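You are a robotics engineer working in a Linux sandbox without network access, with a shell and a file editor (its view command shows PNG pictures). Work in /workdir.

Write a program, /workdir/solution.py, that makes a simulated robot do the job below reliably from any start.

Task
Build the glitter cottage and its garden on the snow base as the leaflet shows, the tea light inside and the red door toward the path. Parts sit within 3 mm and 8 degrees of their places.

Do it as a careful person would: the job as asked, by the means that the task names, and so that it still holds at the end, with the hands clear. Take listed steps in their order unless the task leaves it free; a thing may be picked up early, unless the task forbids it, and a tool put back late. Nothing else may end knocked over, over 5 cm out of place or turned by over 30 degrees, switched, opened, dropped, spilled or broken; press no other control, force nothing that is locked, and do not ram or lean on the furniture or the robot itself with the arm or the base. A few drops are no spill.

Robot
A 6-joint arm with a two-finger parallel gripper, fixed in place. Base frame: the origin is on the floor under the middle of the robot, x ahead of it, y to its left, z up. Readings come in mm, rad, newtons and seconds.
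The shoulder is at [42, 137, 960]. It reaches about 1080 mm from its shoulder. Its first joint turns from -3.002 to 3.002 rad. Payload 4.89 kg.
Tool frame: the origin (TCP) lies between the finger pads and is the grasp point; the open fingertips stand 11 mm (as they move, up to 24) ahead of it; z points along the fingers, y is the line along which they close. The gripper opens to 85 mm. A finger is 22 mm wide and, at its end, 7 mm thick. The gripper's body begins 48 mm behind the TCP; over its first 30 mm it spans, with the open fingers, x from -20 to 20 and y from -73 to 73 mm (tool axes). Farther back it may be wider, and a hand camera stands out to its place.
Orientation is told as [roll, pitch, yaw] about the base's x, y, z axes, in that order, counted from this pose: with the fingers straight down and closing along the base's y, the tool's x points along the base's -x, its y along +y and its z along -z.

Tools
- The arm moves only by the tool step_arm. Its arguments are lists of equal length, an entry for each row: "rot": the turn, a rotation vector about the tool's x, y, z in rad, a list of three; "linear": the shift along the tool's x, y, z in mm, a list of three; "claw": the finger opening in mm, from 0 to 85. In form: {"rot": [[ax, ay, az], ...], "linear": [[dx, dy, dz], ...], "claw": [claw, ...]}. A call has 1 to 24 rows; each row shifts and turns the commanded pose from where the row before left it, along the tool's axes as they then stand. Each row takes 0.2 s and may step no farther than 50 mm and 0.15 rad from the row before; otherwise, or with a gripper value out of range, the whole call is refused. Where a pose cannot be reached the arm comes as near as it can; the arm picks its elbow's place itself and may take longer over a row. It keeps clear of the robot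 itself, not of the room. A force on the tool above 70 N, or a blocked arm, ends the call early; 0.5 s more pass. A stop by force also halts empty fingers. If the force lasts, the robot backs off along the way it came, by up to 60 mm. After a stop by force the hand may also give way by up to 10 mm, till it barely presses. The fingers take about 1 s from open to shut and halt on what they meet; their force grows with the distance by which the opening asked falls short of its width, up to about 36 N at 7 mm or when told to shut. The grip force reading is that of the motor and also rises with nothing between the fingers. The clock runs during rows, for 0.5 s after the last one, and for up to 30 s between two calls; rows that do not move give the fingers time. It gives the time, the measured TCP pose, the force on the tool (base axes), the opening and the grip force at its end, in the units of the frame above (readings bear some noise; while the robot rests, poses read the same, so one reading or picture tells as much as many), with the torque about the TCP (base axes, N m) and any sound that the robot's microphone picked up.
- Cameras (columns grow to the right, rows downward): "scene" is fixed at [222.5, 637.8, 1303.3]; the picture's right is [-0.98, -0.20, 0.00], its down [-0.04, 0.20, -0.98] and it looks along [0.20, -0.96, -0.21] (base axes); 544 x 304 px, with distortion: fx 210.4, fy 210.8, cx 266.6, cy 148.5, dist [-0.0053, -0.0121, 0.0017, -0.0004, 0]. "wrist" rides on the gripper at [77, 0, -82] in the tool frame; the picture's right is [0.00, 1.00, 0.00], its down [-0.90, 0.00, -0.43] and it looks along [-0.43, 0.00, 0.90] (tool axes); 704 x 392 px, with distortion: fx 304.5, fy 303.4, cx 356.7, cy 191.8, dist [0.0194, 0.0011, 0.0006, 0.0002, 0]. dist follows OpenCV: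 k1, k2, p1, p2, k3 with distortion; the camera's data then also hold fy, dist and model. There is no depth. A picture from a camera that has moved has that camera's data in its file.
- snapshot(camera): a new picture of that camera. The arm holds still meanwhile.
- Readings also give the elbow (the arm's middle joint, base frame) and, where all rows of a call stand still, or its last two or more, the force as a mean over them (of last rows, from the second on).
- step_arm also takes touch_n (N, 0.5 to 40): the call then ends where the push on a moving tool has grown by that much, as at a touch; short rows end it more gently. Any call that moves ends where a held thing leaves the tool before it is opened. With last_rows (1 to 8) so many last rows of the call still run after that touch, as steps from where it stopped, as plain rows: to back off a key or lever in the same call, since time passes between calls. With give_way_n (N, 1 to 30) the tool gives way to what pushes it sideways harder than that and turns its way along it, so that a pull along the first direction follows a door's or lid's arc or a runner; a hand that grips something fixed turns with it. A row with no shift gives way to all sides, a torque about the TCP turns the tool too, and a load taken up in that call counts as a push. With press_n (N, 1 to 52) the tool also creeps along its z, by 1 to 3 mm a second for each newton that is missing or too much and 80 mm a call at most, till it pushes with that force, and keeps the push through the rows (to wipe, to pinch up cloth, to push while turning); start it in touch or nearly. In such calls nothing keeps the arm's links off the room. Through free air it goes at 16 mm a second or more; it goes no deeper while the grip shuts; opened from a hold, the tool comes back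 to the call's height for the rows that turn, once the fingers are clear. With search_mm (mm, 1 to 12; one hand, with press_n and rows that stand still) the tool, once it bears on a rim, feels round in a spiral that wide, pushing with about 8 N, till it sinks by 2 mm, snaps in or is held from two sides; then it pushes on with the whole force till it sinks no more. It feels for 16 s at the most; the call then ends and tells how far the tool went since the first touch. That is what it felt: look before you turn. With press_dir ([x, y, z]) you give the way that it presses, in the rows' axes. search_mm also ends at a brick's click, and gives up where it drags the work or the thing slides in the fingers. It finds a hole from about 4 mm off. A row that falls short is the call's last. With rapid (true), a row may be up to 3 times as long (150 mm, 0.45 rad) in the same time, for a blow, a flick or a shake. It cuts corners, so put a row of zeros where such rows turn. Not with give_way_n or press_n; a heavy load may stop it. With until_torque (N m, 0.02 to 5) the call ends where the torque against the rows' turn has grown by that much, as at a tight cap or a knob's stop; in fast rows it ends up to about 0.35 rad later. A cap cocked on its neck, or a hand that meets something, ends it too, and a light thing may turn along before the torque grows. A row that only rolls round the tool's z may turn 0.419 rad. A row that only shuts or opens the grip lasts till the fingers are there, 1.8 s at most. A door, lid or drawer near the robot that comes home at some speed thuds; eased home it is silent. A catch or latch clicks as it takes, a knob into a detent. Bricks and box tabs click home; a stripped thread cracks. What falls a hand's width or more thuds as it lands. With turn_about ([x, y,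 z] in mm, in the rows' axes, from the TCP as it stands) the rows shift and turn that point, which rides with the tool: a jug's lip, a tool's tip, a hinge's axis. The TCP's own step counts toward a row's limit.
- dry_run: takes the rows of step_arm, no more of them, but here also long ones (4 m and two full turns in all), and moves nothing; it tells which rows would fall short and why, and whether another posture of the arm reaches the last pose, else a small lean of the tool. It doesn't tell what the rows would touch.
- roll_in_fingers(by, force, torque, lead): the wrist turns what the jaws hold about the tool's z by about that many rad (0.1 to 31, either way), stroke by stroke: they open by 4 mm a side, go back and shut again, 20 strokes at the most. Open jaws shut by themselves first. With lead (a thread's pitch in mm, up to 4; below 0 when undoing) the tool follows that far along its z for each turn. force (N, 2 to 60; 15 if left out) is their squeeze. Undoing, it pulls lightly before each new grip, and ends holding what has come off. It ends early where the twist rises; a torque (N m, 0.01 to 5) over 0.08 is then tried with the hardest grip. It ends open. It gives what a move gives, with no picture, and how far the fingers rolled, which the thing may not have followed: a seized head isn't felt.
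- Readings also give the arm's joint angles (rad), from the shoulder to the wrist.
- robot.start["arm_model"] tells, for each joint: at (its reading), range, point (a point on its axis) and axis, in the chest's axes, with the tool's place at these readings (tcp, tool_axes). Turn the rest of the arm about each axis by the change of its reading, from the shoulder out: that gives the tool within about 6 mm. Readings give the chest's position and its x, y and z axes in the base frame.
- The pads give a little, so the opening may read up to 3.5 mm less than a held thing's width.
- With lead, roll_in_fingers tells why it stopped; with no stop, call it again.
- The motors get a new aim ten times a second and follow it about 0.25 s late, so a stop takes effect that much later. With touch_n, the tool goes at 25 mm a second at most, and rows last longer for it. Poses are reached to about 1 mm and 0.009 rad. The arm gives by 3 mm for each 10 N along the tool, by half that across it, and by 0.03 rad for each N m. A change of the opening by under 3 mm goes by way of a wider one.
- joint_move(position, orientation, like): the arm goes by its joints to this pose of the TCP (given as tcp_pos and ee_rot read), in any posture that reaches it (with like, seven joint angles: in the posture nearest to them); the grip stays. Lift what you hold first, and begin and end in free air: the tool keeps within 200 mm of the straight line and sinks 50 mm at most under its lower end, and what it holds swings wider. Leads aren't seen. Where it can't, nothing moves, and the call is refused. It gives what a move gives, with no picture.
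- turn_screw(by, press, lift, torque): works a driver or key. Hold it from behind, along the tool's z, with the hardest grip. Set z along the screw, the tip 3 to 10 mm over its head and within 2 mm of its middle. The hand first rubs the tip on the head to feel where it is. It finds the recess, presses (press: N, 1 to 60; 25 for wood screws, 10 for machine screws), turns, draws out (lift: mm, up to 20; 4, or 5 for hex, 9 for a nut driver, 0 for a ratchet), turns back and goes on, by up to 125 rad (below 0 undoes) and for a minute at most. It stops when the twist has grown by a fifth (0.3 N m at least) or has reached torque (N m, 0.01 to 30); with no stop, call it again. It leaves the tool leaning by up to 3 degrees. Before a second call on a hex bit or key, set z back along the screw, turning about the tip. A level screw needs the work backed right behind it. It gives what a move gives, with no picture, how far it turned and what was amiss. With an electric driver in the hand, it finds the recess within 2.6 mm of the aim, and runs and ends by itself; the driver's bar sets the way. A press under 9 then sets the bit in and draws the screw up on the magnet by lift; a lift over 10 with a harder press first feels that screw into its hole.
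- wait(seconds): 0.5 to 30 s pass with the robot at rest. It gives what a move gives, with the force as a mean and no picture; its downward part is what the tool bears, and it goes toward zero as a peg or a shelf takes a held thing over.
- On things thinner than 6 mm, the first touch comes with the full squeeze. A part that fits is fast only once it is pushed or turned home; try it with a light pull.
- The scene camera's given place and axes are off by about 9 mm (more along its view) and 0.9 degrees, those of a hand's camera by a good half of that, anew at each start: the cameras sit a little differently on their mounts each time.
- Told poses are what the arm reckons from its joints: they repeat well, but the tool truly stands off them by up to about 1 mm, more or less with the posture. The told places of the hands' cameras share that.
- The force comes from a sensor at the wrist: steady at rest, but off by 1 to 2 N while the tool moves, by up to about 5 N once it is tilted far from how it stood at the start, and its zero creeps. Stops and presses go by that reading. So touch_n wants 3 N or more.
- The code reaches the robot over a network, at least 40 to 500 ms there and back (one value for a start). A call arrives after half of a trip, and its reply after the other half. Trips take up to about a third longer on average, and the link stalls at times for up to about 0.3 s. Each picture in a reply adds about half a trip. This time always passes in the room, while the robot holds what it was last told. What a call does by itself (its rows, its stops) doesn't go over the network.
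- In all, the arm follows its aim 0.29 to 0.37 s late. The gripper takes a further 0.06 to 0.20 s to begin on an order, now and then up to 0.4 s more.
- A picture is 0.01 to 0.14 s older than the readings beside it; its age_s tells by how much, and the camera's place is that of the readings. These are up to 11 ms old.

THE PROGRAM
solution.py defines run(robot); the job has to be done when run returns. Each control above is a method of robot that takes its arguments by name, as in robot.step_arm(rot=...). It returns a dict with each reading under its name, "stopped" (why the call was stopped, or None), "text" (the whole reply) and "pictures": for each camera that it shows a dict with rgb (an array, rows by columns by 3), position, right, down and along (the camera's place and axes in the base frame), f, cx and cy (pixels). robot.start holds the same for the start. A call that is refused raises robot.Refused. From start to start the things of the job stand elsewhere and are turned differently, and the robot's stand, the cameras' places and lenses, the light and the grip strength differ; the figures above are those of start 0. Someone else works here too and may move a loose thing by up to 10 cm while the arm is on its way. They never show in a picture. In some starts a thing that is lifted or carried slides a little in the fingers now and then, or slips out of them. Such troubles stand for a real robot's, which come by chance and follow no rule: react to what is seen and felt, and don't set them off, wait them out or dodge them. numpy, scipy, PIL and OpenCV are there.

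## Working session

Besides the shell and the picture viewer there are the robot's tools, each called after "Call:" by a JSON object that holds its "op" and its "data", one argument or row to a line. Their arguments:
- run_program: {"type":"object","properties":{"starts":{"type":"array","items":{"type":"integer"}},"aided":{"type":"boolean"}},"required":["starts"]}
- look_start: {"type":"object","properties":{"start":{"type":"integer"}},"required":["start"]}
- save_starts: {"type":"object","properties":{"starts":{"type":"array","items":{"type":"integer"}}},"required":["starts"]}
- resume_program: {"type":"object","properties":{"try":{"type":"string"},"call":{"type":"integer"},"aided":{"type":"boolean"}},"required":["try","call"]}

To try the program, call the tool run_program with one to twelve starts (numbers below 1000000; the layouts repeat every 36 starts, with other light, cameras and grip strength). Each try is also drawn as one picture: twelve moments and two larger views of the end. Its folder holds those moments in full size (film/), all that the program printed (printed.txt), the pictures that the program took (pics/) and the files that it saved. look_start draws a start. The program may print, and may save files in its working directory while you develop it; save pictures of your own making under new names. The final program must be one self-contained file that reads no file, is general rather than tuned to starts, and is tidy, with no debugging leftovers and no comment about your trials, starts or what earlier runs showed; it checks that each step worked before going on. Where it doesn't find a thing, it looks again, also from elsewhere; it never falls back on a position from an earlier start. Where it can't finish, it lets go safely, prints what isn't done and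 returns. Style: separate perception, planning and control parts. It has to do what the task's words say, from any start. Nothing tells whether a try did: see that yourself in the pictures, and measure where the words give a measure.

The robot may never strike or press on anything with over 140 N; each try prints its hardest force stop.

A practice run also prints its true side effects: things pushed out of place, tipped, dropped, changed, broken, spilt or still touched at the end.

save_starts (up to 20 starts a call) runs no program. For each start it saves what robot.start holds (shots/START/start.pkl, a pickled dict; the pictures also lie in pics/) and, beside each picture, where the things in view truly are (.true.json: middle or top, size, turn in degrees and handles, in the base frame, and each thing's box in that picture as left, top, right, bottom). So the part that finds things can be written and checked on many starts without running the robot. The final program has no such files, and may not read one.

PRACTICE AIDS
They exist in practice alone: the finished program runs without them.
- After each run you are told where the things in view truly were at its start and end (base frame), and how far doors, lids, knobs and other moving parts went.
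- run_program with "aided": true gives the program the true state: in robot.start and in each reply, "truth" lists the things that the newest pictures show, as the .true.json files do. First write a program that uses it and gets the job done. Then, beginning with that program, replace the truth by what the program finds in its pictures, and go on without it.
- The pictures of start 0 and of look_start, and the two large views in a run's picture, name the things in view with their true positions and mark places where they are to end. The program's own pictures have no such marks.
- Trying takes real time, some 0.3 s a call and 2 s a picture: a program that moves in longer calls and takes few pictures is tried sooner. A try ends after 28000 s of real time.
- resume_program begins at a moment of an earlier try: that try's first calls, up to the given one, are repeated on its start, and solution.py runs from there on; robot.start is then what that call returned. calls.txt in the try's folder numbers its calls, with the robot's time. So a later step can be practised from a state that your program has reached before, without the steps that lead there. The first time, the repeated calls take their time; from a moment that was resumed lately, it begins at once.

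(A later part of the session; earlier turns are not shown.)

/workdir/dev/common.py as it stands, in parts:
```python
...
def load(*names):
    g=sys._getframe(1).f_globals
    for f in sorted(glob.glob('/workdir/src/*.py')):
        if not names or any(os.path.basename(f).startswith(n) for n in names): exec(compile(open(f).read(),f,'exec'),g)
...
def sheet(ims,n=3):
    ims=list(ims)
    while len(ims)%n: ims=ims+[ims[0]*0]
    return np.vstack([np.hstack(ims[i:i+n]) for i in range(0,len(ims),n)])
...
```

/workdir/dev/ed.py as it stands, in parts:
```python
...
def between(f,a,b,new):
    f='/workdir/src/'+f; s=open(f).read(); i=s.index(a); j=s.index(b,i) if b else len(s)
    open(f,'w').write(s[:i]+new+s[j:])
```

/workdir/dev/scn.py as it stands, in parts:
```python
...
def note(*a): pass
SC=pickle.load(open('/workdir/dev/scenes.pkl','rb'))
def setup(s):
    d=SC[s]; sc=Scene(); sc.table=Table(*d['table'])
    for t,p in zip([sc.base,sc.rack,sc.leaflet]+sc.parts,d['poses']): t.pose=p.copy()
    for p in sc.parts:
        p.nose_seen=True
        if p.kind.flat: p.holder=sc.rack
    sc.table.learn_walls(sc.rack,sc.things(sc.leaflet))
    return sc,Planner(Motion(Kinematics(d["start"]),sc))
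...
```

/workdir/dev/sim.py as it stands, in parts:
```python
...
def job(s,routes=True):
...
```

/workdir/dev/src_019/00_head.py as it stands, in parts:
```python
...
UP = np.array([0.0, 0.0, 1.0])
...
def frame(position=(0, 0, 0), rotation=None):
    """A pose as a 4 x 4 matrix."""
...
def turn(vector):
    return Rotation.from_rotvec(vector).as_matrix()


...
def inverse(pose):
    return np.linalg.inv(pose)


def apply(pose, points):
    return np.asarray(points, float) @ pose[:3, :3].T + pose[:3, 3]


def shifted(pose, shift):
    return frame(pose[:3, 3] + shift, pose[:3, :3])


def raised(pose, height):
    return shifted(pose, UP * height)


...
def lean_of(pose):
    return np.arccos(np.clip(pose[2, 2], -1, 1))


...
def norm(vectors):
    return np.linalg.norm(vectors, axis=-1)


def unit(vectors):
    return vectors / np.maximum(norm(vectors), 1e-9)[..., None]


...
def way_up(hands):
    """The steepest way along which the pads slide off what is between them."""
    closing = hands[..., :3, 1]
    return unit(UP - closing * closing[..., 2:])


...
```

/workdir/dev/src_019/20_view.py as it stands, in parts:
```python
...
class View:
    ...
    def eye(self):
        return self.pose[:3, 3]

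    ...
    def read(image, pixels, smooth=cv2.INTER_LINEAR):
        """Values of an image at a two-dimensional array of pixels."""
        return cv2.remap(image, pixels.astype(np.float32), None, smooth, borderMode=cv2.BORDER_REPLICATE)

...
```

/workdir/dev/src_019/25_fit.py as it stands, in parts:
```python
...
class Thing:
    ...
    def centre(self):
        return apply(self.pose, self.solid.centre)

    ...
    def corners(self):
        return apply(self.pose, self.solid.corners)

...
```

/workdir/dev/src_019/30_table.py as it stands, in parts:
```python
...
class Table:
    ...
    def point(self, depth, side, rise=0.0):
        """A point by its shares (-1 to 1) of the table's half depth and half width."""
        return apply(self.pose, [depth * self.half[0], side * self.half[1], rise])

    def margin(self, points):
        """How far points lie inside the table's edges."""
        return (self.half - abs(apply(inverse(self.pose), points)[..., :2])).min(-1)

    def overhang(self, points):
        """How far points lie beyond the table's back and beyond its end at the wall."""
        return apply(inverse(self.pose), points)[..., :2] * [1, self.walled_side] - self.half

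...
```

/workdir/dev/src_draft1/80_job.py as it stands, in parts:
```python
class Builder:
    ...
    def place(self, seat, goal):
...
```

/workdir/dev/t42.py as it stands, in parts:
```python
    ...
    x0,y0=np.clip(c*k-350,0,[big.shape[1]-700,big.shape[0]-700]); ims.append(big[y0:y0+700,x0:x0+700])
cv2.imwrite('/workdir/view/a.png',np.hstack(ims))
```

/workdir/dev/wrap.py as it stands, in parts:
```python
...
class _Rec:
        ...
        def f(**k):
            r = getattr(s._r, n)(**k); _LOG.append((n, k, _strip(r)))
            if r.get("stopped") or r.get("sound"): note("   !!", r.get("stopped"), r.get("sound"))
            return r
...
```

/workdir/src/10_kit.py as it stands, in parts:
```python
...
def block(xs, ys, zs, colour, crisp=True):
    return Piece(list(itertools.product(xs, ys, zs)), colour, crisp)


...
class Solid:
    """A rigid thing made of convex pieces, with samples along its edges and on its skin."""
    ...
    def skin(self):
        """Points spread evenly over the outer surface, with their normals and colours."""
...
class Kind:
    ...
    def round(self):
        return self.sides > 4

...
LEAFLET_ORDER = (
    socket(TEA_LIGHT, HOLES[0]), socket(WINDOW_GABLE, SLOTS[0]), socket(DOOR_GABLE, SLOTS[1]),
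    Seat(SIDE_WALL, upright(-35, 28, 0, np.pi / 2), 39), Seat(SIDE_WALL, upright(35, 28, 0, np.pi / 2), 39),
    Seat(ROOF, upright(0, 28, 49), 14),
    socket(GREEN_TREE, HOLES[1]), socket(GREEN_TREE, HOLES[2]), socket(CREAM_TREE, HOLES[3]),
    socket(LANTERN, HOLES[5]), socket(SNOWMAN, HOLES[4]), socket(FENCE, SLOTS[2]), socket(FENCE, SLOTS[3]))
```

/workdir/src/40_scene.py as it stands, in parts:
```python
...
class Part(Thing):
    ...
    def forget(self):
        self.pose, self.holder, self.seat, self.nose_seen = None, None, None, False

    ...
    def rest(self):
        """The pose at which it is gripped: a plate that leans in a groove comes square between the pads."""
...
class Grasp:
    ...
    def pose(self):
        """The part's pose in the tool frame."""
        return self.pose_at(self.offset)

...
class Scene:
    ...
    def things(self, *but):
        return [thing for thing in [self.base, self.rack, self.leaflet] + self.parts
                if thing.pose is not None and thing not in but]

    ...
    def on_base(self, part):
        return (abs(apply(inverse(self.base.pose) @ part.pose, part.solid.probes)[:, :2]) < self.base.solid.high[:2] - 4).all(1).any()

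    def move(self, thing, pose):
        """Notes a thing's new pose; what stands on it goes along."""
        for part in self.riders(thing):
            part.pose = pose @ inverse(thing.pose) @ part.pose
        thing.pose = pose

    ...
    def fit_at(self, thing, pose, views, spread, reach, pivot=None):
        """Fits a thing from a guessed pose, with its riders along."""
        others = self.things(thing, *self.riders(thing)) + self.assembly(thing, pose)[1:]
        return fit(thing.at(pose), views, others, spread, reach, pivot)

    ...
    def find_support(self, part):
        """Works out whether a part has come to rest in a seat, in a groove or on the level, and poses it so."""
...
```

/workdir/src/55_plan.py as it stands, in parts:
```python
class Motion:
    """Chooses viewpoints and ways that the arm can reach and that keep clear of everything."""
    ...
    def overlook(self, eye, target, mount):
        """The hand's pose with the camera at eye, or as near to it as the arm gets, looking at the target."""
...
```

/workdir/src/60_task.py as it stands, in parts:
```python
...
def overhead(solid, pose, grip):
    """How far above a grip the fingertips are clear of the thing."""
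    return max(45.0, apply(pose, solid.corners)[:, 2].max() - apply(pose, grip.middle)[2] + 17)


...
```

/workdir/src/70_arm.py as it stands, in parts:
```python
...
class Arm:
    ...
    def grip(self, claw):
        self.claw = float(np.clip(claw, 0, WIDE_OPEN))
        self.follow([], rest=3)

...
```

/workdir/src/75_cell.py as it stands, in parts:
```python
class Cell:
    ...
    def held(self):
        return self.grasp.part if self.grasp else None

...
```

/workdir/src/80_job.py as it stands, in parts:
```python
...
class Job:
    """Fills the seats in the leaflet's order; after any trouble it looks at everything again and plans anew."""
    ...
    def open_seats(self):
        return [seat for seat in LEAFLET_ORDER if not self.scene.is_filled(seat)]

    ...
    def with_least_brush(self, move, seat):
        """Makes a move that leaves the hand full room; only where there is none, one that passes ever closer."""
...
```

```bash
cd /workdir/dev; cat > e.py <<'EOF'
from ed import *
between('40_scene.py','''            fits = [self.fit_at(self.leaflet, start''','''            note("leaflet"''','''            fits = [self.fit_at(self.leaflet, guess @ frame((0, slip, 0)), search.views, (8, 8, 1, 0.002, 0.004, 0.05), 12)
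                    for slip in range(-36, 37, 12)]
            self.leaflet.pose = max(fits, key=lambda result: result.support).pose
''')
EOF
python e.py; cat > phys.py <<'EOF'
"""a rough rigid body drop among fixed things"""
from scn import *
_S={}
def hard(solid):
    if solid not in _S:
        P=solid.pieces
        if P[0].colour=='white' and P[1].colour=='shade': P=[block((-110,110),(-80,80),(-14,0),'white')]
        else: P=[p for p in P if p.colour not in('shade','pane','carrot')]
        _S[solid]=Solid(P)
    return _S[solid]
def near(solid,pts,m):
    h=pts@solid.planes[:,:3].T+solid.planes[:,3]; D=np.maximum.reduceat(h,solid.first,axis=1); k=D.argmin(1); d=D.min(1); I=(d<m).nonzero()[0]
    e=np.r_[solid.first[1:],len(solid.planes)]
    return I,d[I],np.array([solid.planes[solid.first[k[i]]+h[i,solid.first[k[i]]:e[k[i]]].argmax(),:3] for i in I]).reshape(-1,3)
def drop(part,pose,v,things,table,rng,mu=.55,dt=.002):
    S=hard(part.solid); sk=S.skin[0]; com=sk.mean(0); q=sk-com; J=np.linalg.inv((q*q).sum(1).mean()*np.eye(3)-q.T@q/len(q))
    P=S.probes-com; R=pose[:3,:3].copy(); c=apply(pose,com); w=rng.normal(size=3)*.8; v=np.array(v,float); still=0; rad=norm(P).max()
    T=[(hard(t.solid),t.pose,inverse(t.pose),apply(t.pose,hard(t.solid).probes)) for t in things]
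    for step in range(1200):
        v[2]-=9810*dt; m=(norm(v)+norm(w)*rad)*dt+.3; r=P@R.T; X=c+r; C=[]
        I=((X[:,2]<table.height+m)&(table.margin(X)>0)).nonzero()[0]; C.append((r[I],np.tile(UP,(len(I),1)),X[I,2]-table.height))
        for ax,n in ((0,-table.pose[:3,0]),(1,-table.pose[:3,1]*table.walled_side)):
            d=2-table.overhang(X)[:,ax]; I=(d<m).nonzero()[0]; C.append((r[I],np.tile(n,(len(I),1)),d[I]))
        for s,A,B,pr in T:
            l=apply(B,c)
            if norm(np.maximum(np.maximum(s.low-l,l-s.high),0))>rad+m: continue
            I,d,n=near(s,apply(B,X),m); C.append((r[I],n@A[:3,:3].T,d))
            p=pr[norm(pr-c)<rad+m]-c
            if len(p): I,d,n=near(S,p@R+com,m); C.append((p[I],-n@R.T,d))
        r,n,d=(np.concatenate(x) for x in zip(*C))
        if len(d):
            if len(d)>24:
                k=np.unique(np.r_[np.argsort(d)[:6],((r@rng.normal(size=(3,18)))-8*d[:,None]).argmax(0)]); r,n,d=r[k],n[k],d[k]
            t1=unit(np.cross(n,[.3,.8,.52])); t2=np.cross(n,t1); Dn=np.stack([n,t1,t2],1); G=np.concatenate([Dn,np.cross(r[:,None],Dn)],2).reshape(-1,6)
            Mi=np.eye(6); Mi[3:,3:]=R@J@R.T; A=G@Mi@G.T; b=G@np.r_[v,w]; b[::3]+=np.where(d>0,d,.1*d)/dt
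            L=1/np.linalg.eigvalsh(G.T@G@Mi if 0 else np.linalg.cholesky(Mi).T@G.T@G@np.linalg.cholesky(Mi))[-1]; x=y=np.zeros(len(b))
            for it in range(40):
                z=(y-L*(A@y+b)).reshape(-1,3); z[:,0]=np.maximum(z[:,0],0); t=np.hypot(z[:,1],z[:,2])+1e-12; z[:,1:]*=np.minimum(1,mu*z[:,0]/t)[:,None]; z=z.ravel(); y=z+it/(it+3)*(z-x); x=z
            u=np.r_[v,w]+Mi@G.T@x; v,w=u[:3],u[3:]*(1-3*dt)
        c=c+v*dt; R=turn(w*dt)@R
        still=still+1 if norm(v)+norm(w)*rad<8 else 0
        if still>40: break
        if c[2]<table.height-60: return None
    return frame(c-R@com,R)
EOF
cat > gen.py <<'EOF'
"""fallen states along the planned carries"""
from phys import *
import sim
rng=np.random.default_rng(int(sys.argv[1])); OUT=[]
for s in map(int,sys.argv[2:]):
    route0=Motion.route
    def route(M,a,b,op,held=None):
        r=route0(M,a,b,op,held)
        if r and held:
            sc=M.scene; p=held[0]; pos=np.array(r)[:,:3,3]; cum=np.cumsum(norm(np.diff(pos,axis=0)))
            k=min(len(r)-2,np.searchsorted(cum,rng.uniform(0,min(cum[-1],420)))); q=drop(p,r[k]@held[1],(pos[k+1]-pos[k])/.2,sc.things(p),sc.table,rng)
            big=[sc.base,sc.rack,sc.leaflet]
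            OUT.append(dict(layout=s,part=sc.parts.index(p),pose=q,at=apply(r[k]@held[1],p.solid.centre),poses=[t.pose.copy() for t in big+sc.parts],holders=[big.index(x.holder) if x.holder else None for x in sc.parts],seats=[LEAFLET_ORDER.index(x.seat) if x.seat else None for x in sc.parts]))
        return r
    Motion.route=route; sim.job(s); Motion.route=route0
    pickle.dump(OUT,open(f'/workdir/dev/falls{sys.argv[1]}.pkl','wb'))
EOF
cat common.py | head -20; export OMP_NUM_THREADS=1 OPENBLAS_NUM_THREADS=1; (timeout 1500 python gen.py 0 $(seq 0 17) > g0.log 2>&1 &) ; (timeout 1500 python gen.py 1 $(seq 18 35) > g1.log 2>&1 &) ; sleep 200; cut -c1-200 g0.log g1.log
```

```text
import pickle,sys,glob,json,time,os
def load(*names):
    g=sys._getframe(1).f_globals
    for f in sorted(glob.glob('/workdir/src/*.py')):
        if not names or any(os.path.basename(f).startswith(n) for n in names): exec(compile(open(f).read(),f,'exec'),g)
import numpy as np,cv2
np.set_printoptions(precision=2,suppress=True,linewidth=170)
def sheet(ims,n=3):
    ims=list(ims)
    while len(ims)%n: ims=ims+[ims[0]*0]
    return np.vstack([np.hstack(ims[i:i+n]) for i in range(0,len(ims),n)])
def things(s):
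    T={}
    for cam in ['scene','wrist']:
        for t in json.load(open(f'/workdir/shots/{s}/pics/000_{cam}.true.json'))['things']:
            T[(t['name'],tuple(t['centre']))]=t
    return list(T.values())
def truth_things(g,T):
    """list of (name, solid, pose) from truth"""
    out=[]
0 17s <stage20 2.8> h90/28 TL h44/18 WG h44/21 DG h44/20 SW h83/19 SW h124/36 ro40 h124/56 GT10 h44/21 GT10 h70/29 CT10 h90/51 la10 h44/20 sn10 h44/13 fe(3.4) h44/18 fe h44/27
1 10s TL10 h43/20 [rack 15mm -8d] WG30 h43/24 [back] DG h90/36 SW h82/26 SW h123/41 ro20 h123/52 GT10 h70/36 GT20 h43/31 CT10 h43/26 la10 h43/28 sn h90/40 fe h43/19 fe h70/38
2 11s TL h43/17 WG20 h50/36 DG h43/22 SW h90/31 SW h110/36 ro20 h123/46 GT20 h70/22 GT20 h90/40 CT10 h90/43 la10 h110/41 sn h90/42 fe(3.6) h70/25 fe h43/15
3 8s TL h43/23 WG h43/22 DG h43/23 SW h82/25 SW h123/39 ro h123/38 GT10 h110/43 GT10 h43/21 CT10 h90/59 la10 h43/32 sn20 h43/20 fe(3.6) h43/19 fe h70/37
4 15s <stage30 3.4> h50/49 TL h44/12 [rack 0mm -16d] WG30 h44/23 [back] DG-10 h124/44 SW h83/28 SW h110/35 ro10 h124/36 GT20 h90/45 <stage30 3.8> h90/63 GT h70/30 CT10 h70/27 la10 h44/12 sn h44/20 fe(
5 8s TL h43/16 WG h43/27 DG h42/27 SW h82/28 SW h123/43 ro10 h123/50 GT10 h43/19 GT10 h43/23 CT10 h43/11 la10 h43/16 sn30 h42/22 fe(3.8) h42/23 fe h42/37
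6 20s <clear green tree True> h30/39 [snow base 44mm -14d] TL h42/20 [rack 15mm -25d] WG40 h42/20 DG20 h42/20 [back] SW h81/19 SW10(3.3) h123/37 ro h123/32 GT30 h150/56 GT30(3.1) h70/31 CT30(3.5) h110
7 8s TL h43/20 WG h43/28 DG h43/28 SW h82/26 SW h124/43 ro10 h124/37 GT20 h130/63 GT10 h50/17 CT10 h44/22 la10 h44/25 sn h43/22 fe(4.2) h44/22 fe h44/34
8 14s [snow base 25mm -0d] <stage20 2.9> h90/57 TL h43/16 [rack 0mm -8d] WG40 h43/33 [back] DG30 h43/23 SW h90/32 SW h110/37 ro30(4.1) h123/44 GT h90/27 GT10 h90/25 CT10(4.0) h90/49 la10 h110/43 sn10 
9 9s TL h44/24 WG40 h44/21 DG10 h44/21 SW h83/20 SW h125/37 ro30(4.2) h125/52 GT h45/23 GT10 h44/19 CT10 h44/22 la10 h44/36 sn20 h44/20 fe(4.2) h44/15 fe h70/33
10 8s TL h45/21 WG h44/20 DG h45/19 SW h90/31 SW h125/35 ro10 h125/45 GT10 h45/23 GT10 h44/7 CT10 h110/55 la10 h45/27 sn30 h45/27 fe(4.2) h45/13 fe h70/30
11 7s TL h43/18 WG h43/23 DG h70/28 SW h83/21 SW h124/38 ro20 h124/51 GT10 h44/30 GT20 h43/31 CT10 h90/40 la10 h43/31 sn20 h43/11 fe(3.5) h70/23 fe h43/29
12 11s TL h43/25 [rack 30mm -0d] WG40 h43/19 DG-10 h90/44 [back] SW h82/21 SW h123/28 ro30 h123/49 GT10 h90/39 <stage20 2.8> h50/20 GT h90/36 CT10 h43/17 la10 h43/23 <stage20 1.7> h30/6 sn h43/21 fe(4
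13 11s TL15(3.2) h43/45 WG h70/40 DG h43/26 SW h123/38 SW h82/21 ro20(4.0) h123/48 GT10 h43/7 GT10 h151/54 CT20 h70/34 la-10 h43/15 sn10 h90/40 fe(3.4) h70/51 fe h43/28
14 10s TL h42/18 WG30 h90/38 DG10 h42/26 SW h81/27 SW h122/42 ro30(4.2) h122/41 GT10 h110/49 GT10 h110/52 CT10 h42/16 la10 h42/28 sn h90/31 fe(4.5) h42/21 fe h70/39
15 8s [snow base 15mm 0d] TL h43/19 [rack 15mm 0d] WG40 h43/17 [back] DG h90/28 SW h82/16 SW h123/33 ro10 h123/43 GT10 h151/60 GT10 h43/9 CT10 h43/21 la10 h43/27 <stage20 1.9> h30/11 sn h43/18 fe(4.2)
16 9s [snow base 25mm 7d] TL10 h44/37 [rack 0mm -25d] WG-40 h44/14 DG20 h70/24 [back] SW h83/18 SW10(3.1) h124/35 ro40(3.4) h124/45 GT10 h44/29 GT-30(3.7) h70/40 CT10 h44/24 la10 h44/22 sn h43/10 fe(3
17 11s brush brush brush <stage40 6.0> h50/58 TL h43/18 [rack 0mm -8d] WG40 h43/22 [back] DG10 h90/35 SW h82/21 SW h123/39 ro10 h123/49 GT10 h43/19 GT10 h43/7 CT20 h110/48 la10 h70/31 sn10 h43/9 fe(3.
18 18s TL15 h90/38 WG h70/33 DG h44/20 SW h90/36 SW h83/32 ro10 h124/32 GT10 h90/49 GT10 h90/28 <stage30 3.7> h30/14 CT10 h70/36 la10 h110/41 sn20 h90/30 fe(4.0) h70/28 fe h44/14
19 13s TL10 h43/18 [rack 0mm -16d] WG40 h70/30 DG20 h43/17 [back] SW h123/34 SW10 h82/17 ro10(3.5) h123/61 GT10 h43/8 GT10 h151/50 CT20 h50/29 la h43/36 <stage20 1.9> h30/5 sn h151/55 fe(3.7) h151/50 
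20 9s TL h43/18 WG h43/20 DG h43/22 SW h82/25 SW h123/39 ro h123/40 GT10 h43/19 GT10 h43/21 CT10 h43/20 la10 h43/30 <stage20 1.9> h30/13 sn h43/13 fe(3.5) h70/28 fe h70/37
21 8s TL h44/20 WG h44/23 DG h44/24 SW h83/26 SW h124/40 ro h124/31 GT10 h44/26 GT10 h70/27 CT10 h44/14 la10 h44/20 sn20 h44/21 fe(4.4) h70/28 fe h44/33
22 10s TL15 h45/35 WG h45/21 DG h90/32 SW h83/20 SW h125/37 ro h125/45 GT10 h70/37 GT10 h45/32 CT10 h90/50 la10 h45/22 <stage30 2.1> h30/19 sn h45/15 fe(3.2) h45/20 fe h110/44
23 8s TL h43/21 WG h43/24 DG h90/33 SW h82/24 SW h123/39 ro h123/37 GT10 h43/8 GT10 h43/19 CT10 h43/14 la10 h43/20 <stage30 3.1> h30/17 sn h43/15 fe(3.5) h50/21 fe h43/31
24 14s [snow base 25mm -0d] TL h43/21 [rack 0mm -25d] WG40 h70/32 DG30 h43/20 [back] SW h123/37 <stage30 1.7> h44/4 SW h82/20 ro30 h123/60 GT20 h43/23 GT30 h151/65 CT20 h43/27 la h110/40 sn10 h151/49 
25 9s TL h43/20 WG h43/21 DG h43/22 SW h82/24 SW h123/38 ro10 h123/46 GT10 h43/29 GT h50/31 CT30(3.3) h90/58 la10 h43/25 <stage30 2.2> h30/16 sn h43/12 fe(4.1) h50/21 fe h43/31
26 9s TL h44/16 WG h44/29 DG h90/37 SW h83/22 SW h124/41 ro20 h124/44 GT10 h43/21 GT10 h44/13 CT10 h43/28 la10 h90/38 sn20 h44/12 fe(3.9) h43/18 fe h70/34
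27 8s TL h43/16 WG h42/25 DG h43/24 SW h81/22 SW h123/42 ro h123/33 GT20 h110/62 GT30 h43/25 CT10 h42/12 la10 h43/21 sn h90/36 fe(4.2) h43/19 fe h70/36
28 9s [snow base 15mm -0d] <stage30 2.6> h30/13 TL h70/29 WG30 h44/21 DG10 h44/22 SW h83/24 SW h124/38 ro20 h124/41 GT10 h44/27 GT10 h44/8 CT10 h44/24 la10 h44/33 sn10 h44/8 fe(3.9) h44/18 fe h70/36
29 11s TL h44/13 WG20 h70/33 DG h44/21 SW h110/39 SW h110/34 ro30 h124/45 GT10 h90/35 GT10 h90/33 CT30(5.1) h114/52 la10 h110/46 sn10 h110/47 fe(4.0) h70/27 fe h43/12
30 9s TL h42/23 WG h70/44 DG h43/32 SW h90/47 SW h81/37 ro10 h123/43 GT h90/31 GT30 h90/39 CT10 h90/38 la10 h110/46 sn h50/21 fe(3.4) h43/35 fe h43/26
31 12s TL h50/19 WG h70/31 DG h44/25 SW h124/38 SW h83/20 ro30 h124/50 GT10 h44/22 GT10 h110/48 CT10 h70/38 la10 h44/24 sn30 h130/59 fe(4.2) h90/48 fe h70/46
32 8s TL h43/17 [rack 0mm -16d] WG40 h43/21 DG20 h43/21 [back] SW h82/21 SW h124/39 ro20 h124/52 GT30 h110/55 GT10 h43/16 CT30 h110/61 la10 h43/32 sn h44/14 fe(3.6) h44/19 fe h44/29
33 9s TL h43/17 WG h42/21 DG h43/20 SW h82/20 SW h123/37 ro20 h123/47 GT10 h151/63 GT10 h70/38 CT30(3.2) h90/66 la20 h43/43 sn h43/15 fe(3.9) h70/23 fe h43/28
34 9s TL h44/27 [rack 0mm -8d] WG30 h70/27 [back] DG h44/24 SW h83/21 SW h124/39 ro30(4.0) h124/55 GT10 h110/51 GT30 h44/32 CT10 h90/46 la20 h44/37 sn10 h44/17 fe(3.6) h44/16 fe h70/33
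35 8s TL10 h43/35 [rack 30mm 0d] WG30 h43/26 [back] DG20 h43/27 SW h82/25 SW h123/42 ro30 h123/47 GT10 h110/57 GT10 h43/8 CT10 h43/16 la10 h43/18 sn h43/10 fe(4.2) h43/24 fe h50/36
```

```bash
cd /workdir/dev; cat > rec.py <<'EOF'
"""plans the recovery from each stored fall with the job's own logic"""
from common import *
load()
exec(open('scn.py').read().split('load(')[1].split('\n',1)[1].split("if __name__")[0])
from phys import drop
off=lambda a,b:''
F=[f for n in sorted(glob.glob('falls*.pkl')) for f in pickle.load(open(n,'rb'))]
def restore(f):
    sc,P=setup(f['layout']); big=[sc.base,sc.rack,sc.leaflet]; homes={sc.base:sc.base.pose,sc.rack:sc.rack.pose}
    for t,p in zip(big+sc.parts,f['poses']): t.pose=p.copy()
    for p,h,k in zip(sc.parts,f['holders'],f['seats']): p.holder=None if h is None else big[h]; p.seat=None if k is None else LEAFLET_ORDER[k]
    p=sc.parts[f['part']]; p.forget(); p.pose=f['pose'].copy(); sc.find_support(p); return sc,P,p,homes
def lie(sc,p):
    low=p.corners[:,2].min()-sc.table.height; a=np.degrees(np.arccos(abs(p.pose[2,1]))) if p.kind.flat else np.degrees(lean_of(p.pose))
    return f"{p.name} a{a:.0f} z{low:.0f} r{norm(p.centre[:2]-[60,0]):.0f}"
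class Hands:
    def __init__(s,M,out): s.M=M; s.sc=M.scene; s.out=out; s.hand=s.home=M.overlook(s.sc.table.point(-.4,-.45,380),s.sc.table.point(.25,-.6),SC[0]['mount']); s.rng=np.random.default_rng(0)
    def go(s,goal,op,held=None):
        if not s.M.route(s.hand,goal,op,held): s.out.append('NOROUTE')
        s.hand=goal
    def transfer(s,t):
        p=t.part; H=p.rest@t.grip.pose; s.out.append((p.name[:4] if p is not s.part else '')+('E' if t.grip.edgewise else '')+'%.0f>%.0f'%tuple(np.degrees(np.arccos(np.clip([-H[2,2],-(t.goal@t.grip.pose)[2,2]],-1,1))))+('S' if t.place.seat else 'R' if t.place.holder else 'T')+(f'b{s.M.brush:.0f}' if s.M.brush else ''))
        s.go(shifted(H,overhead(p.solid,p.rest,t.grip)*way_up(H)),t.grip.ajar); s.hand=raised(H,22)
        s.go(raised(t.goal@t.grip.pose,t.place.depth+30),t.grip.width,(p,inverse(t.grip.pose)))
        p.pose=t.place.after.pose if t.place.after else t.goal; p.holder=t.place.holder; p.seat=t.place.seat
    def slide(s,sl): s.out.append('['+sl.thing.name[:4]+']'); s.sc.move(sl.thing,sl.goal)
exec(open('rec_more.py').read())
def recover(f):
    sc,P,p,homes=restore(f); j=Job.__new__(Job); out=[]; j.scene=sc; j.planner=P; j.homes=homes; j.handling=Hands(P.motion,out); j.handling.part=p
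    j.cell=type('C',(),dict(motion=P.motion,grasp=None,scene=sc,find_nose=lambda s,p:setattr(p,'nose_seen',True)))(); head=lie(sc,p); t0=time.time()
    for _ in range(14):
        if p.home or p.standing and not sc.on_base(p) and p.kind is not j.open_seats[0].kind: break
        try: j.with_least_brush(j.fill,j.open_seats[0])
        except Impasse as e: out.append('FAIL'); break
    else: out.append('FAIL-LOOP')
    return f"{head} {time.time()-t0:.0f}s "+' '.join(out)
if __name__=='__main__':
    for i in eval(sys.argv[1]):
        if i<len(F): print(i,F[i]['layout'],recover(F[i]) if F[i]['pose'] is not None else 'FLOOR %s'%LEAFLET_ORDER[F[i]['part']].kind.name,flush=True)
EOF
touch rec_more.py; export OMP_NUM_THREADS=1 OPENBLAS_NUM_THREADS=1; (timeout 3000 python rec.py 'range(0,500,2)' > r0.log 2>&1 &) ; (timeout 3000 python rec.py 'range(1,500,2)' > r1.log 2>&1 &) ; sleep 400; wc -l r0.log r1.log; sort -n r0.log r1.log | head -70
```

```text
  8 r0.log
  8 r1.log
 16 total
              ^
              ^
    SC=pickle.
    SC=pickle.
    exec(open('scn.py').read().split('load(')[1].split('\n',1)[1].split("if __name__")[0])
    exec(open('scn.py').read().split('load(')[1].split('\n',1)[1].split("if __name__")[0])
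    ~~~~^^^^^^^^^^^^^^^^^^^^^^^^^^^^^^^^^^^^^^^^^^^^^^^^^^^^^^^^^^^^^^^^^^^^^^^^^^^^^^^^^^
    ~~~~^^^^^^^^^^^^^^^^^^^^^^^^^^^^^^^^^^^^^^^^^^^^^^^^^^^^^^^^^^^^^^^^^^^^^^^^^^^^^^^^^^
  File "/workdir/dev/rec.py", line 4, in <module>
  File "/workdir/dev/rec.py", line 4, in <module>
  File "<string>", line 2
  File "<string>", line 2
SyntaxError: invalid syntax
SyntaxError: invalid syntax
Traceback (most recent call last):
Traceback (most recent call last):
```

```bash
cd /workdir/dev; python - <<'EOF'
s=open('rec.py').read().replace("""exec(open('scn.py').read().split('load(')[1].split('\\n',1)[1].split("if __name__")[0])""","""exec(''.join(open('scn.py').readlines()[2:]).split("if __name__")[0])""")
open('rec.py','w').write(s)
EOF
export OMP_NUM_THREADS=1 OPENBLAS_NUM_THREADS=1; (timeout 3000 python rec.py 'range(0,500,2)' > r0.log 2>&1 &) ; (timeout 3000 python rec.py 'range(1,500,2)' > r1.log 2>&1 &) ; sleep 30; cat r0.log | head; pgrep -f rec.py && sleep 300; wc -l r0.log r1.log; sort -n r0.log r1.log | head -70
```

```text
0 0 tea light a0 z0 r817 4s 0>0S
2 0 window gable a27 z14 r918 15s door0>2R door2>2R door2>2R door2>2R door2>2R door2>2R door2>2R door2>2R door2>2R door2>2R door2>2R door2>2R door2>2R door2>2R FAIL-LOOP
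4 0 side wall a40 z14 r783 1s E5>55R 2>0S
6 0 roof a0 z0 r845 1s 30>30S
8 0 green tree a104 z0 r688 7s 17>20T NOROUTE 30>60T 10>10S
10 0 lantern a0 z0 r674 0s 10>10S
12 0 fence a14 z0 r644 2s E47>55R 62>28R 2>0S
14 1 tea light a0 z14 r885 0s 0>0S
8463
8465
8467
8468
  140 r0.log
  154 r1.log
  294 total
  low=p.corners[:,2].min()-sc.table.height; a=np.degrees(np.arccos(abs(p.pose[2,1]))) if p.kind.flat else np.degrees(lean_of(p.pose))
  low=p.corners[:,2].min()-sc.table.height; a=np.degrees(np.arccos(abs(p.pose[2,1]))) if p.kind.flat else np.degrees(lean_of(p.pose))
/workdir/dev/rec.py:14: RuntimeWarning: invalid value encountered in arccos
/workdir/dev/rec.py:14: RuntimeWarning: invalid value encountered in arccos
0 0 tea light a0 z0 r817 4s 0>0S
1 0 tea light a0 z14 r818 1s 0>0S
2 0 window gable a27 z14 r918 15s door0>2R door2>2R door2>2R door2>2R door2>2R door2>2R door2>2R door2>2R door2>2R door2>2R door2>2R door2>2R door2>2R door2>2R FAIL-LOOP
3 0 door gable anan z14 r749 3s E0>0T E45>46R 62>28R 2>0S
4 0 side wall a40 z14 r783 1s E5>55R 2>0S
5 0 side wall a0 z14 r742 2s E35>55R 52>38R 2>0S
6 0 roof a0 z0 r845 1s 30>30S
7 0 green tree a0 z14 r833 1s 10>10S
8 0 green tree a104 z0 r688 7s 17>20T NOROUTE 30>60T 10>10S
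9 0 cream tree a104 z0 r781 6s snow0>0T 44>60T 10>10S
10 0 lantern a0 z0 r674 0s 10>10S
11 0 snowman a0 z13 r767 0s 0>0S
12 0 fence a14 z0 r644 2s E47>55R 62>28R 2>0S
13 0 fence a15 z-0 r666 2s E50>55R 62>28R 2>0S
14 1 tea light a0 z14 r885 0s 0>0S
15 1 window gable a0 z14 r935 3s snow0>0T E45>46R 52>40S
16 1 door gable a0 z14 r794 2s E45>46R 42>52R 2>0S
17 1 side wall a78 z13 r857 1s E23>35R 2>0S
18 1 side wall anan z15 r818 2s E35>55R 42>48R 2>0S
19 1 roof a37 z0 r753 1s 27>10S NOROUTE
20 1 green tree a104 z0 r683 2s 44>60T 10>10S
21 1 green tree a34 z13 r898 4s 13>40T 0>0S
22 1 cream tree a0 z0 r733 0s 10>10S
23 1 lantern a0 z0 r791 1s 10>10S
24 1 snowman a0 z-1 r738 1s 20>20S
25 1 fence a36 z-2 r749 1s E9>45R 2>0S
26 1 fence a6 z12 r781 3s E26>20T E45>45R 2>0S
27 2 tea light a0 z0 r747 0s 0>0S
28 2 window gable a40 z0 r939 4s FAIL
29 2 door gable a27 z11 r796 1s side0>2R 63>20S
30 2 side wall anan z14 r802 6s E20>20Tb3 E35>55R 52>42R side0>0S 12>10S
31 2 side wall a10 z-0 r713 5s E10>0T E45>45R 52>42R 2>0S
32 2 roof a0 z0 r845 1s 20>20S
33 2 green tree a0 z0 r843 1s 20>20S
34 2 green tree a0 z0 r719 1s 20>20S
35 2 cream tree a104 z0 r717 3s FAIL
36 2 lantern a92 z12 r796 5s 2>10Tb9 20>70T 10>10S
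37 2 snowman a99 z-4 r673 1s 40>60T 0>0S
38 2 fence a11 z13 r790 4s E11>0Tb3 E35>55R 2>0S
39 2 fence a17 z-1 r697 1s E21>55R 2>0S
40 3 tea light a0 z14 r647 0s 0>0S
41 3 window gable a0 z14 r668 1s E55>36R 62>30S
42 3 door gable a46 z12 r638 0s 44>2R 2>0S
43 3 side wall a37 z68 r680 0s 53>0S
44 3 side wall a0 z15 r664 1s E35>55R 2>0S
45 3 roof a25 z0 r759 1s 25>0S
46 3 green tree a31 z6 r788 2s 5>30Sb3
47 3 green tree a0 z0 r852 0s 10>10S
48 3 cream tree a104 z0 r591 2s 45>60T 10>10S
49 3 lantern a0 z0 r611 0s 10>10S
50 3 snowman a0 z-1 r524 0s 0>0S
51 3 fence a3 z-0 r540 1s E32>55R 82>8R 2>0S
52 3 fence a18 z0 r484 1s E34>55R 72>20S
53 4 tea light a0 z0 r898 0s 0>0S
54 4 tea light a0 z15 r788 0s 0>0S
55 4 window gable a73 z-1 r880 0s 22>20S
56 4 door gable a0 z15 r950 4s FAIL
57 4 side wall a38 z14 r784 8s E18>20Tb3 E0>0T E45>45R 62>28R 2>0S
58 4 side wall a90 z40 r831 0s 0>0S
59 4 roof a132 z-1 r849 4s FAIL
60 4 green tree a104 z0 r751 6s 45>31T 50>40T 10>10S
61 4 green tree a104 z0 r862 3s 45>60T 0>0S
62 4 green tree a94 z0 r834 2s 54>40T 0>0S
63 4 cream tree a104 z0 r690 3s lant0>0T 45>60T 10>10S
64 4 lantern a92 z-1 r682 3s 52>40T 10>10S
65 4 snowman a0 z-1 r827 0s 0>0S
```

```bash
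cd /workdir/dev; pgrep -f rec.py; cat > rs.py <<'EOF'
import re,sys,collections
L=sorted((l.strip() for f in ('r0.log','r1.log') for l in open(f) if re.match(r'\d+ ',l)),key=lambda l:int(l.split()[0]))
C=collections.defaultdict(lambda:[0,0,0,0])
for l in L:
    k=re.match(r'\d+ \d+ (?:FLOOR )?([a-z ]+?)(?: a[\dn]|$)',l).group(1); c=C[k]; c[0]+=1; c[1]+='FAIL' in l; c[2]+='FLOOR' in l; c[3]+='NOROUTE' in l
print({k:v for k,v in C.items()}); print('all',[sum(v[i] for v in C.values()) for i in range(4)])
if len(sys.argv)>1: print('\n'.join(sorted((l[:70] for l in L if sys.argv[1] in l),key=lambda l:l.split()[2])))
EOF
python rs.py FAIL
```

```text
{'tea light': [41, 0, 0, 0], 'window gable': [36, 16, 0, 0], 'door gable': [36, 9, 0, 1], 'side wall': [73, 8, 0, 1], 'roof': [36, 2, 0, 4], 'green tree': [75, 9, 1, 1], 'cream tree': [37, 7, 0, 0], 'lantern': [36, 6, 0, 0], 'snowman': [43, 1, 0, 0], 'fence': [72, 10, 0, 0]}
all [485, 68, 1, 7]
35 2 cream tree a104 z0 r717 3s FAIL
130 9 cream tree a104 z15 r839 5s FAIL
238 17 cream tree a104 z0 r765 3s FAIL
252 18 cream tree a126 z-0 r822 1s FAIL
348 25 cream tree a104 z0 r940 3s FAIL
362 26 cream tree a104 z0 r655 3s FAIL
441 32 cream tree a41 z-1 r734 14s FAIL
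56 4 door gable a0 z15 r950 4s FAIL
111 8 door gable a14 z14 r843 4s FAIL
204 15 door gable a23 z6 r891 5s FAIL
218 16 door gable a10 z6 r959 3s FAIL
287 21 door gable a44 z15 r793 2s FAIL
314 23 door gable a0 z14 r601 37s side0>2R side0>2R side2>2R side2>2R 
328 24 door gable a10 z0 r915 16s FAIL
396 29 door gable a0 z14 r830 6s FAIL
422 31 door gable a0 z14 r699 14s lant0>0T lant0>0T lant0>0T lant0>0T 
66 4 fence a16 z12 r762 1s FAIL
94 6 fence a5 z10 r797 1s FAIL
133 9 fence a5 z-3 r790 3s FAIL
146 10 fence a0 z0 r670 3s FAIL
270 19 fence a6 z12 r843 2s FAIL
311 22 fence a0 z15 r731 1s FAIL
378 27 fence a28 z3 r630 3s FAIL
392 28 fence a26 z0 r756 3s FAIL
405 29 fence a33 z0 r709 2s FAIL
471 34 fence a26 z0 r733 1s FAIL
101 7 green tree a81 z0 r642 4s FAIL
115 8 green tree a104 z14 r901 6s FAIL
277 20 green tree a89 z0 r704 4s FAIL
292 21 green tree a104 z0 r763 15s FAIL
304 22 green tree a104 z0 r835 3s FAIL
305 22 green tree a104 z0 r814 25s FAIL
334 24 green tree a104 z0 r779 3s FAIL
452 33 green tree a104 z0 r653 4s FAIL
478 35 green tree a104 z0 r904 3s FAIL
118 8 lantern a91 z-1 r897 2s FAIL
211 15 lantern a91 z13 r793 2s FAIL
321 23 lantern a91 z-1 r579 3s FAIL
376 27 lantern a92 z-1 r642 3s FAIL
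403 29 lantern a91 z-1 r797 6s FAIL
416 30 lantern a91 z-1 r635 3s FAIL
59 4 roof a132 z-1 r849 4s FAIL
276 20 roof a136 z-1 r790 9s lant0>0T lant0>0T lant0>0T lant0>0T lant0
138 10 side wall a0 z17 r799 10s side0>2R side2>2R side2>2R side2>2R s
192 14 side wall a5 z-3 r821 4s FAIL
246 18 side wall a16 z-0 r773 28s side0>2R side2>2R side2>2R side2>2R 
288 21 side wall a15 z0 r676 4s FAIL
343 25 side wall a0 z14 r745 13s side1>2R side2>2R side2>2R side2>2R s
344 25 side wall a0 z14 r800 30s roof10>10Tb3 roof10>10Tb3 roof10>10Tb
436 32 side wall a23 z-3 r893 22s fenc0>2R fenc2>2R fenc2>2R fenc2>2R 
437 32 side wall a21 z1 r898 4s FAIL
268 19 snowman a99 z-3 r888 3s FAIL
2 0 window gable a27 z14 r918 15s door0>2R door2>2R door2>2R door2>2R 
28 2 window gable a40 z0 r939 4s FAIL
96 7 window gable a11 z0 r788 20s side0>2R side2>2R side2>2R side2>2R 
162 12 window gable a25 z14 r985 4s FAIL
177 13 window gable a12 z-0 r811 15s FAIL
190 14 window gable a11 z-3 r989 4s FAIL
203 15 window gable a0 z14 r925 3s FAIL
217 16 window gable a11 z2 r949 3s FAIL
231 17 window gable a32 z-3 r941 4s FAIL
258 19 window gable a21 z14 r1022 3s FAIL
286 21 window gable a31 z10 r864 12s door0>2R door2>2R door2>2R door2>
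341 25 window gable a12 z14 r813 26s side1>2R side2>2R side2>2R side2>
355 26 window gable anan z14 r770 12s side0>2R side2>2R side2>2R side2
368 27 window gable a20 z13 r861 4s FAIL
382 28 window gable a31 z14 r979 5s FAIL
421 31 window gable a14 z-3 r545 19s lant0>0T lant0>0T lant0>0T lant0>
```

```bash
cd /workdir/dev; cat > t53.py <<'EOF'
from rec import *
ims=[]
def near(sc,p,label,k=.85,n=230):
    im=np.full((n,n,3),60,'u1'); c=p.centre
    def px(P): q=np.asarray(P)-c; return np.round(np.c_[n/2-q[:,1]*k,n/2-q[:,0]*k]).astype('i4')
    cv2.fillConvexPoly(im,px(np.array([sc.table.point(a,b) for a,b in((-1,-1),(-1,1),(1,1),(1,-1))])),(110,130,80))
    P=[(apply(t.pose,q.corners),q.colour,t is p) for t in sc.things() for q in t.solid.pieces if q.colour!='shade']
    for cs,col,me in sorted(P,key=lambda a:a[0][:,2].max()):
        h=cv2.convexHull(px(cs)); cv2.fillConvexPoly(im,h,COL.get(col,(215,215,215))); cv2.polylines(im,[h],True,(0,0,255) if me else tuple(int(.7*x) for x in COL.get(col,(215,215,215))))
    cv2.putText(im,label,(3,14),0,.42,(0,255,255),1); return im
for i in map(int,sys.argv[1:]):
    sc,P,p,h=restore(F[i]); ims.append(near(sc,p,f'{i} '+lie(sc,p).replace(p.name,'')))
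cv2.imwrite('/workdir/view/a.png',sheet(ims,7))
EOF
timeout 100 python t53.py 35 130 238 252 348 362 441 101 115 277 292 304 305 334 452 478 118 211 321 376 403 416 268 59 276 66 94 133 146 270 311 378 392 405 471 2>/dev/null
```

```text
(no output)
```

View /workdir/view/a.png

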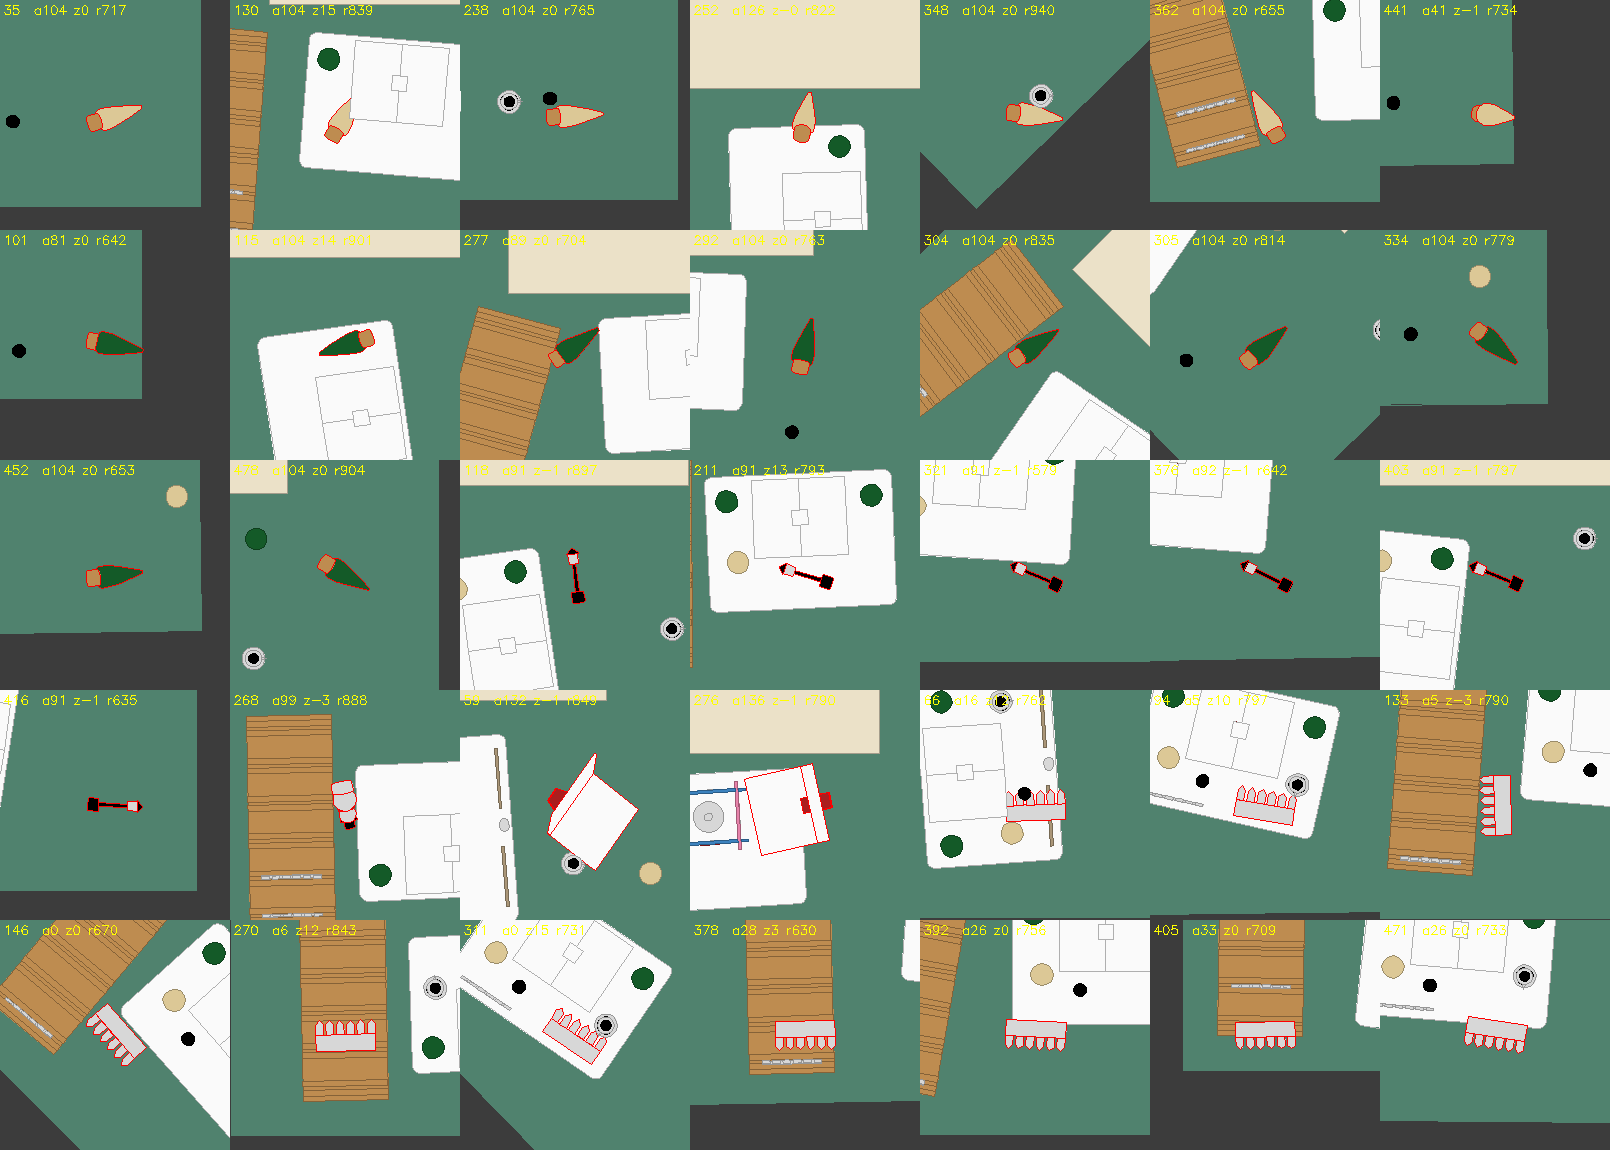

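```bash
cd /workdir/dev; timeout 100 python t53.py 56 111 204 218 287 314 328 396 422 138 192 246 288 343 344 436 437 2 28 96 162 177 190 203 217 231 258 286 341 355 368 382 421 2>/dev/null; python rs.py NOROUTE | tail -7; cat ../runs/019_start35/notes.txt | grep -n -A12 "fallen side wall" | cut -c1-110 | head -24
```

```text
163 12 door gable a56 z0 r777 3s fenc0>2R NOROUTE 54>52R 2>0S
8 0 green tree a104 z0 r688 7s 17>20T NOROUTE 30>60T 10>10S
19 1 roof a37 z0 r753 1s 27>10S NOROUTE
181 13 roof a40 z14 r740 1s 30>10S NOROUTE
290 21 roof a23 z7 r732 1s 23>0S NOROUTE
425 31 roof a29 z0 r771 1s 51>50S NOROUTE
260 19 side wall anan z14 r802 2s E35>55R NOROUTE 2>0S
208:[227]   fallen side wall [925.39 -45.23 765.2 ] 89.86 1.57
209-[227]   plan side wall 5.04 55.00 80.00 [852.02 266.1  755.39]
210-[230]   refit side wall (-0.26 0.06 -0.31 | -1 2 0) 0.95 120.90
211-[230]   odd 0.00
212-[231]    settled 0 [ 0.31 -0.29]
213-[233]    !! stopped in row 14: the force on the tool changed by as much as was asked; the commanded pose n
214-[233]   floor 2.49 -1.66 True [1.  1.1 1.8]
215-[235]   refit side wall (0.12 0.17 -0.07 | -1 -1 2) 0.93 250.03
216-[236]   gripped 80.20 15.60 [0.93 0.38 0.65] (-0.01 0.36 -0.16 | 1 -1 2)
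217-[237]   held [ 0.43  0.03  0.07  3.77 -6.35 -3.55] 0.94
218-[239]   kept 0.91 slid 0.91 0.18
219-[239]   held [ 0.34  0.05  0.15  4.55 -2.87 -3.77] 0.91
220-[243]   refit rack (0.10 0.57 0.47 | -1 4 2) 0.81 322.16
```

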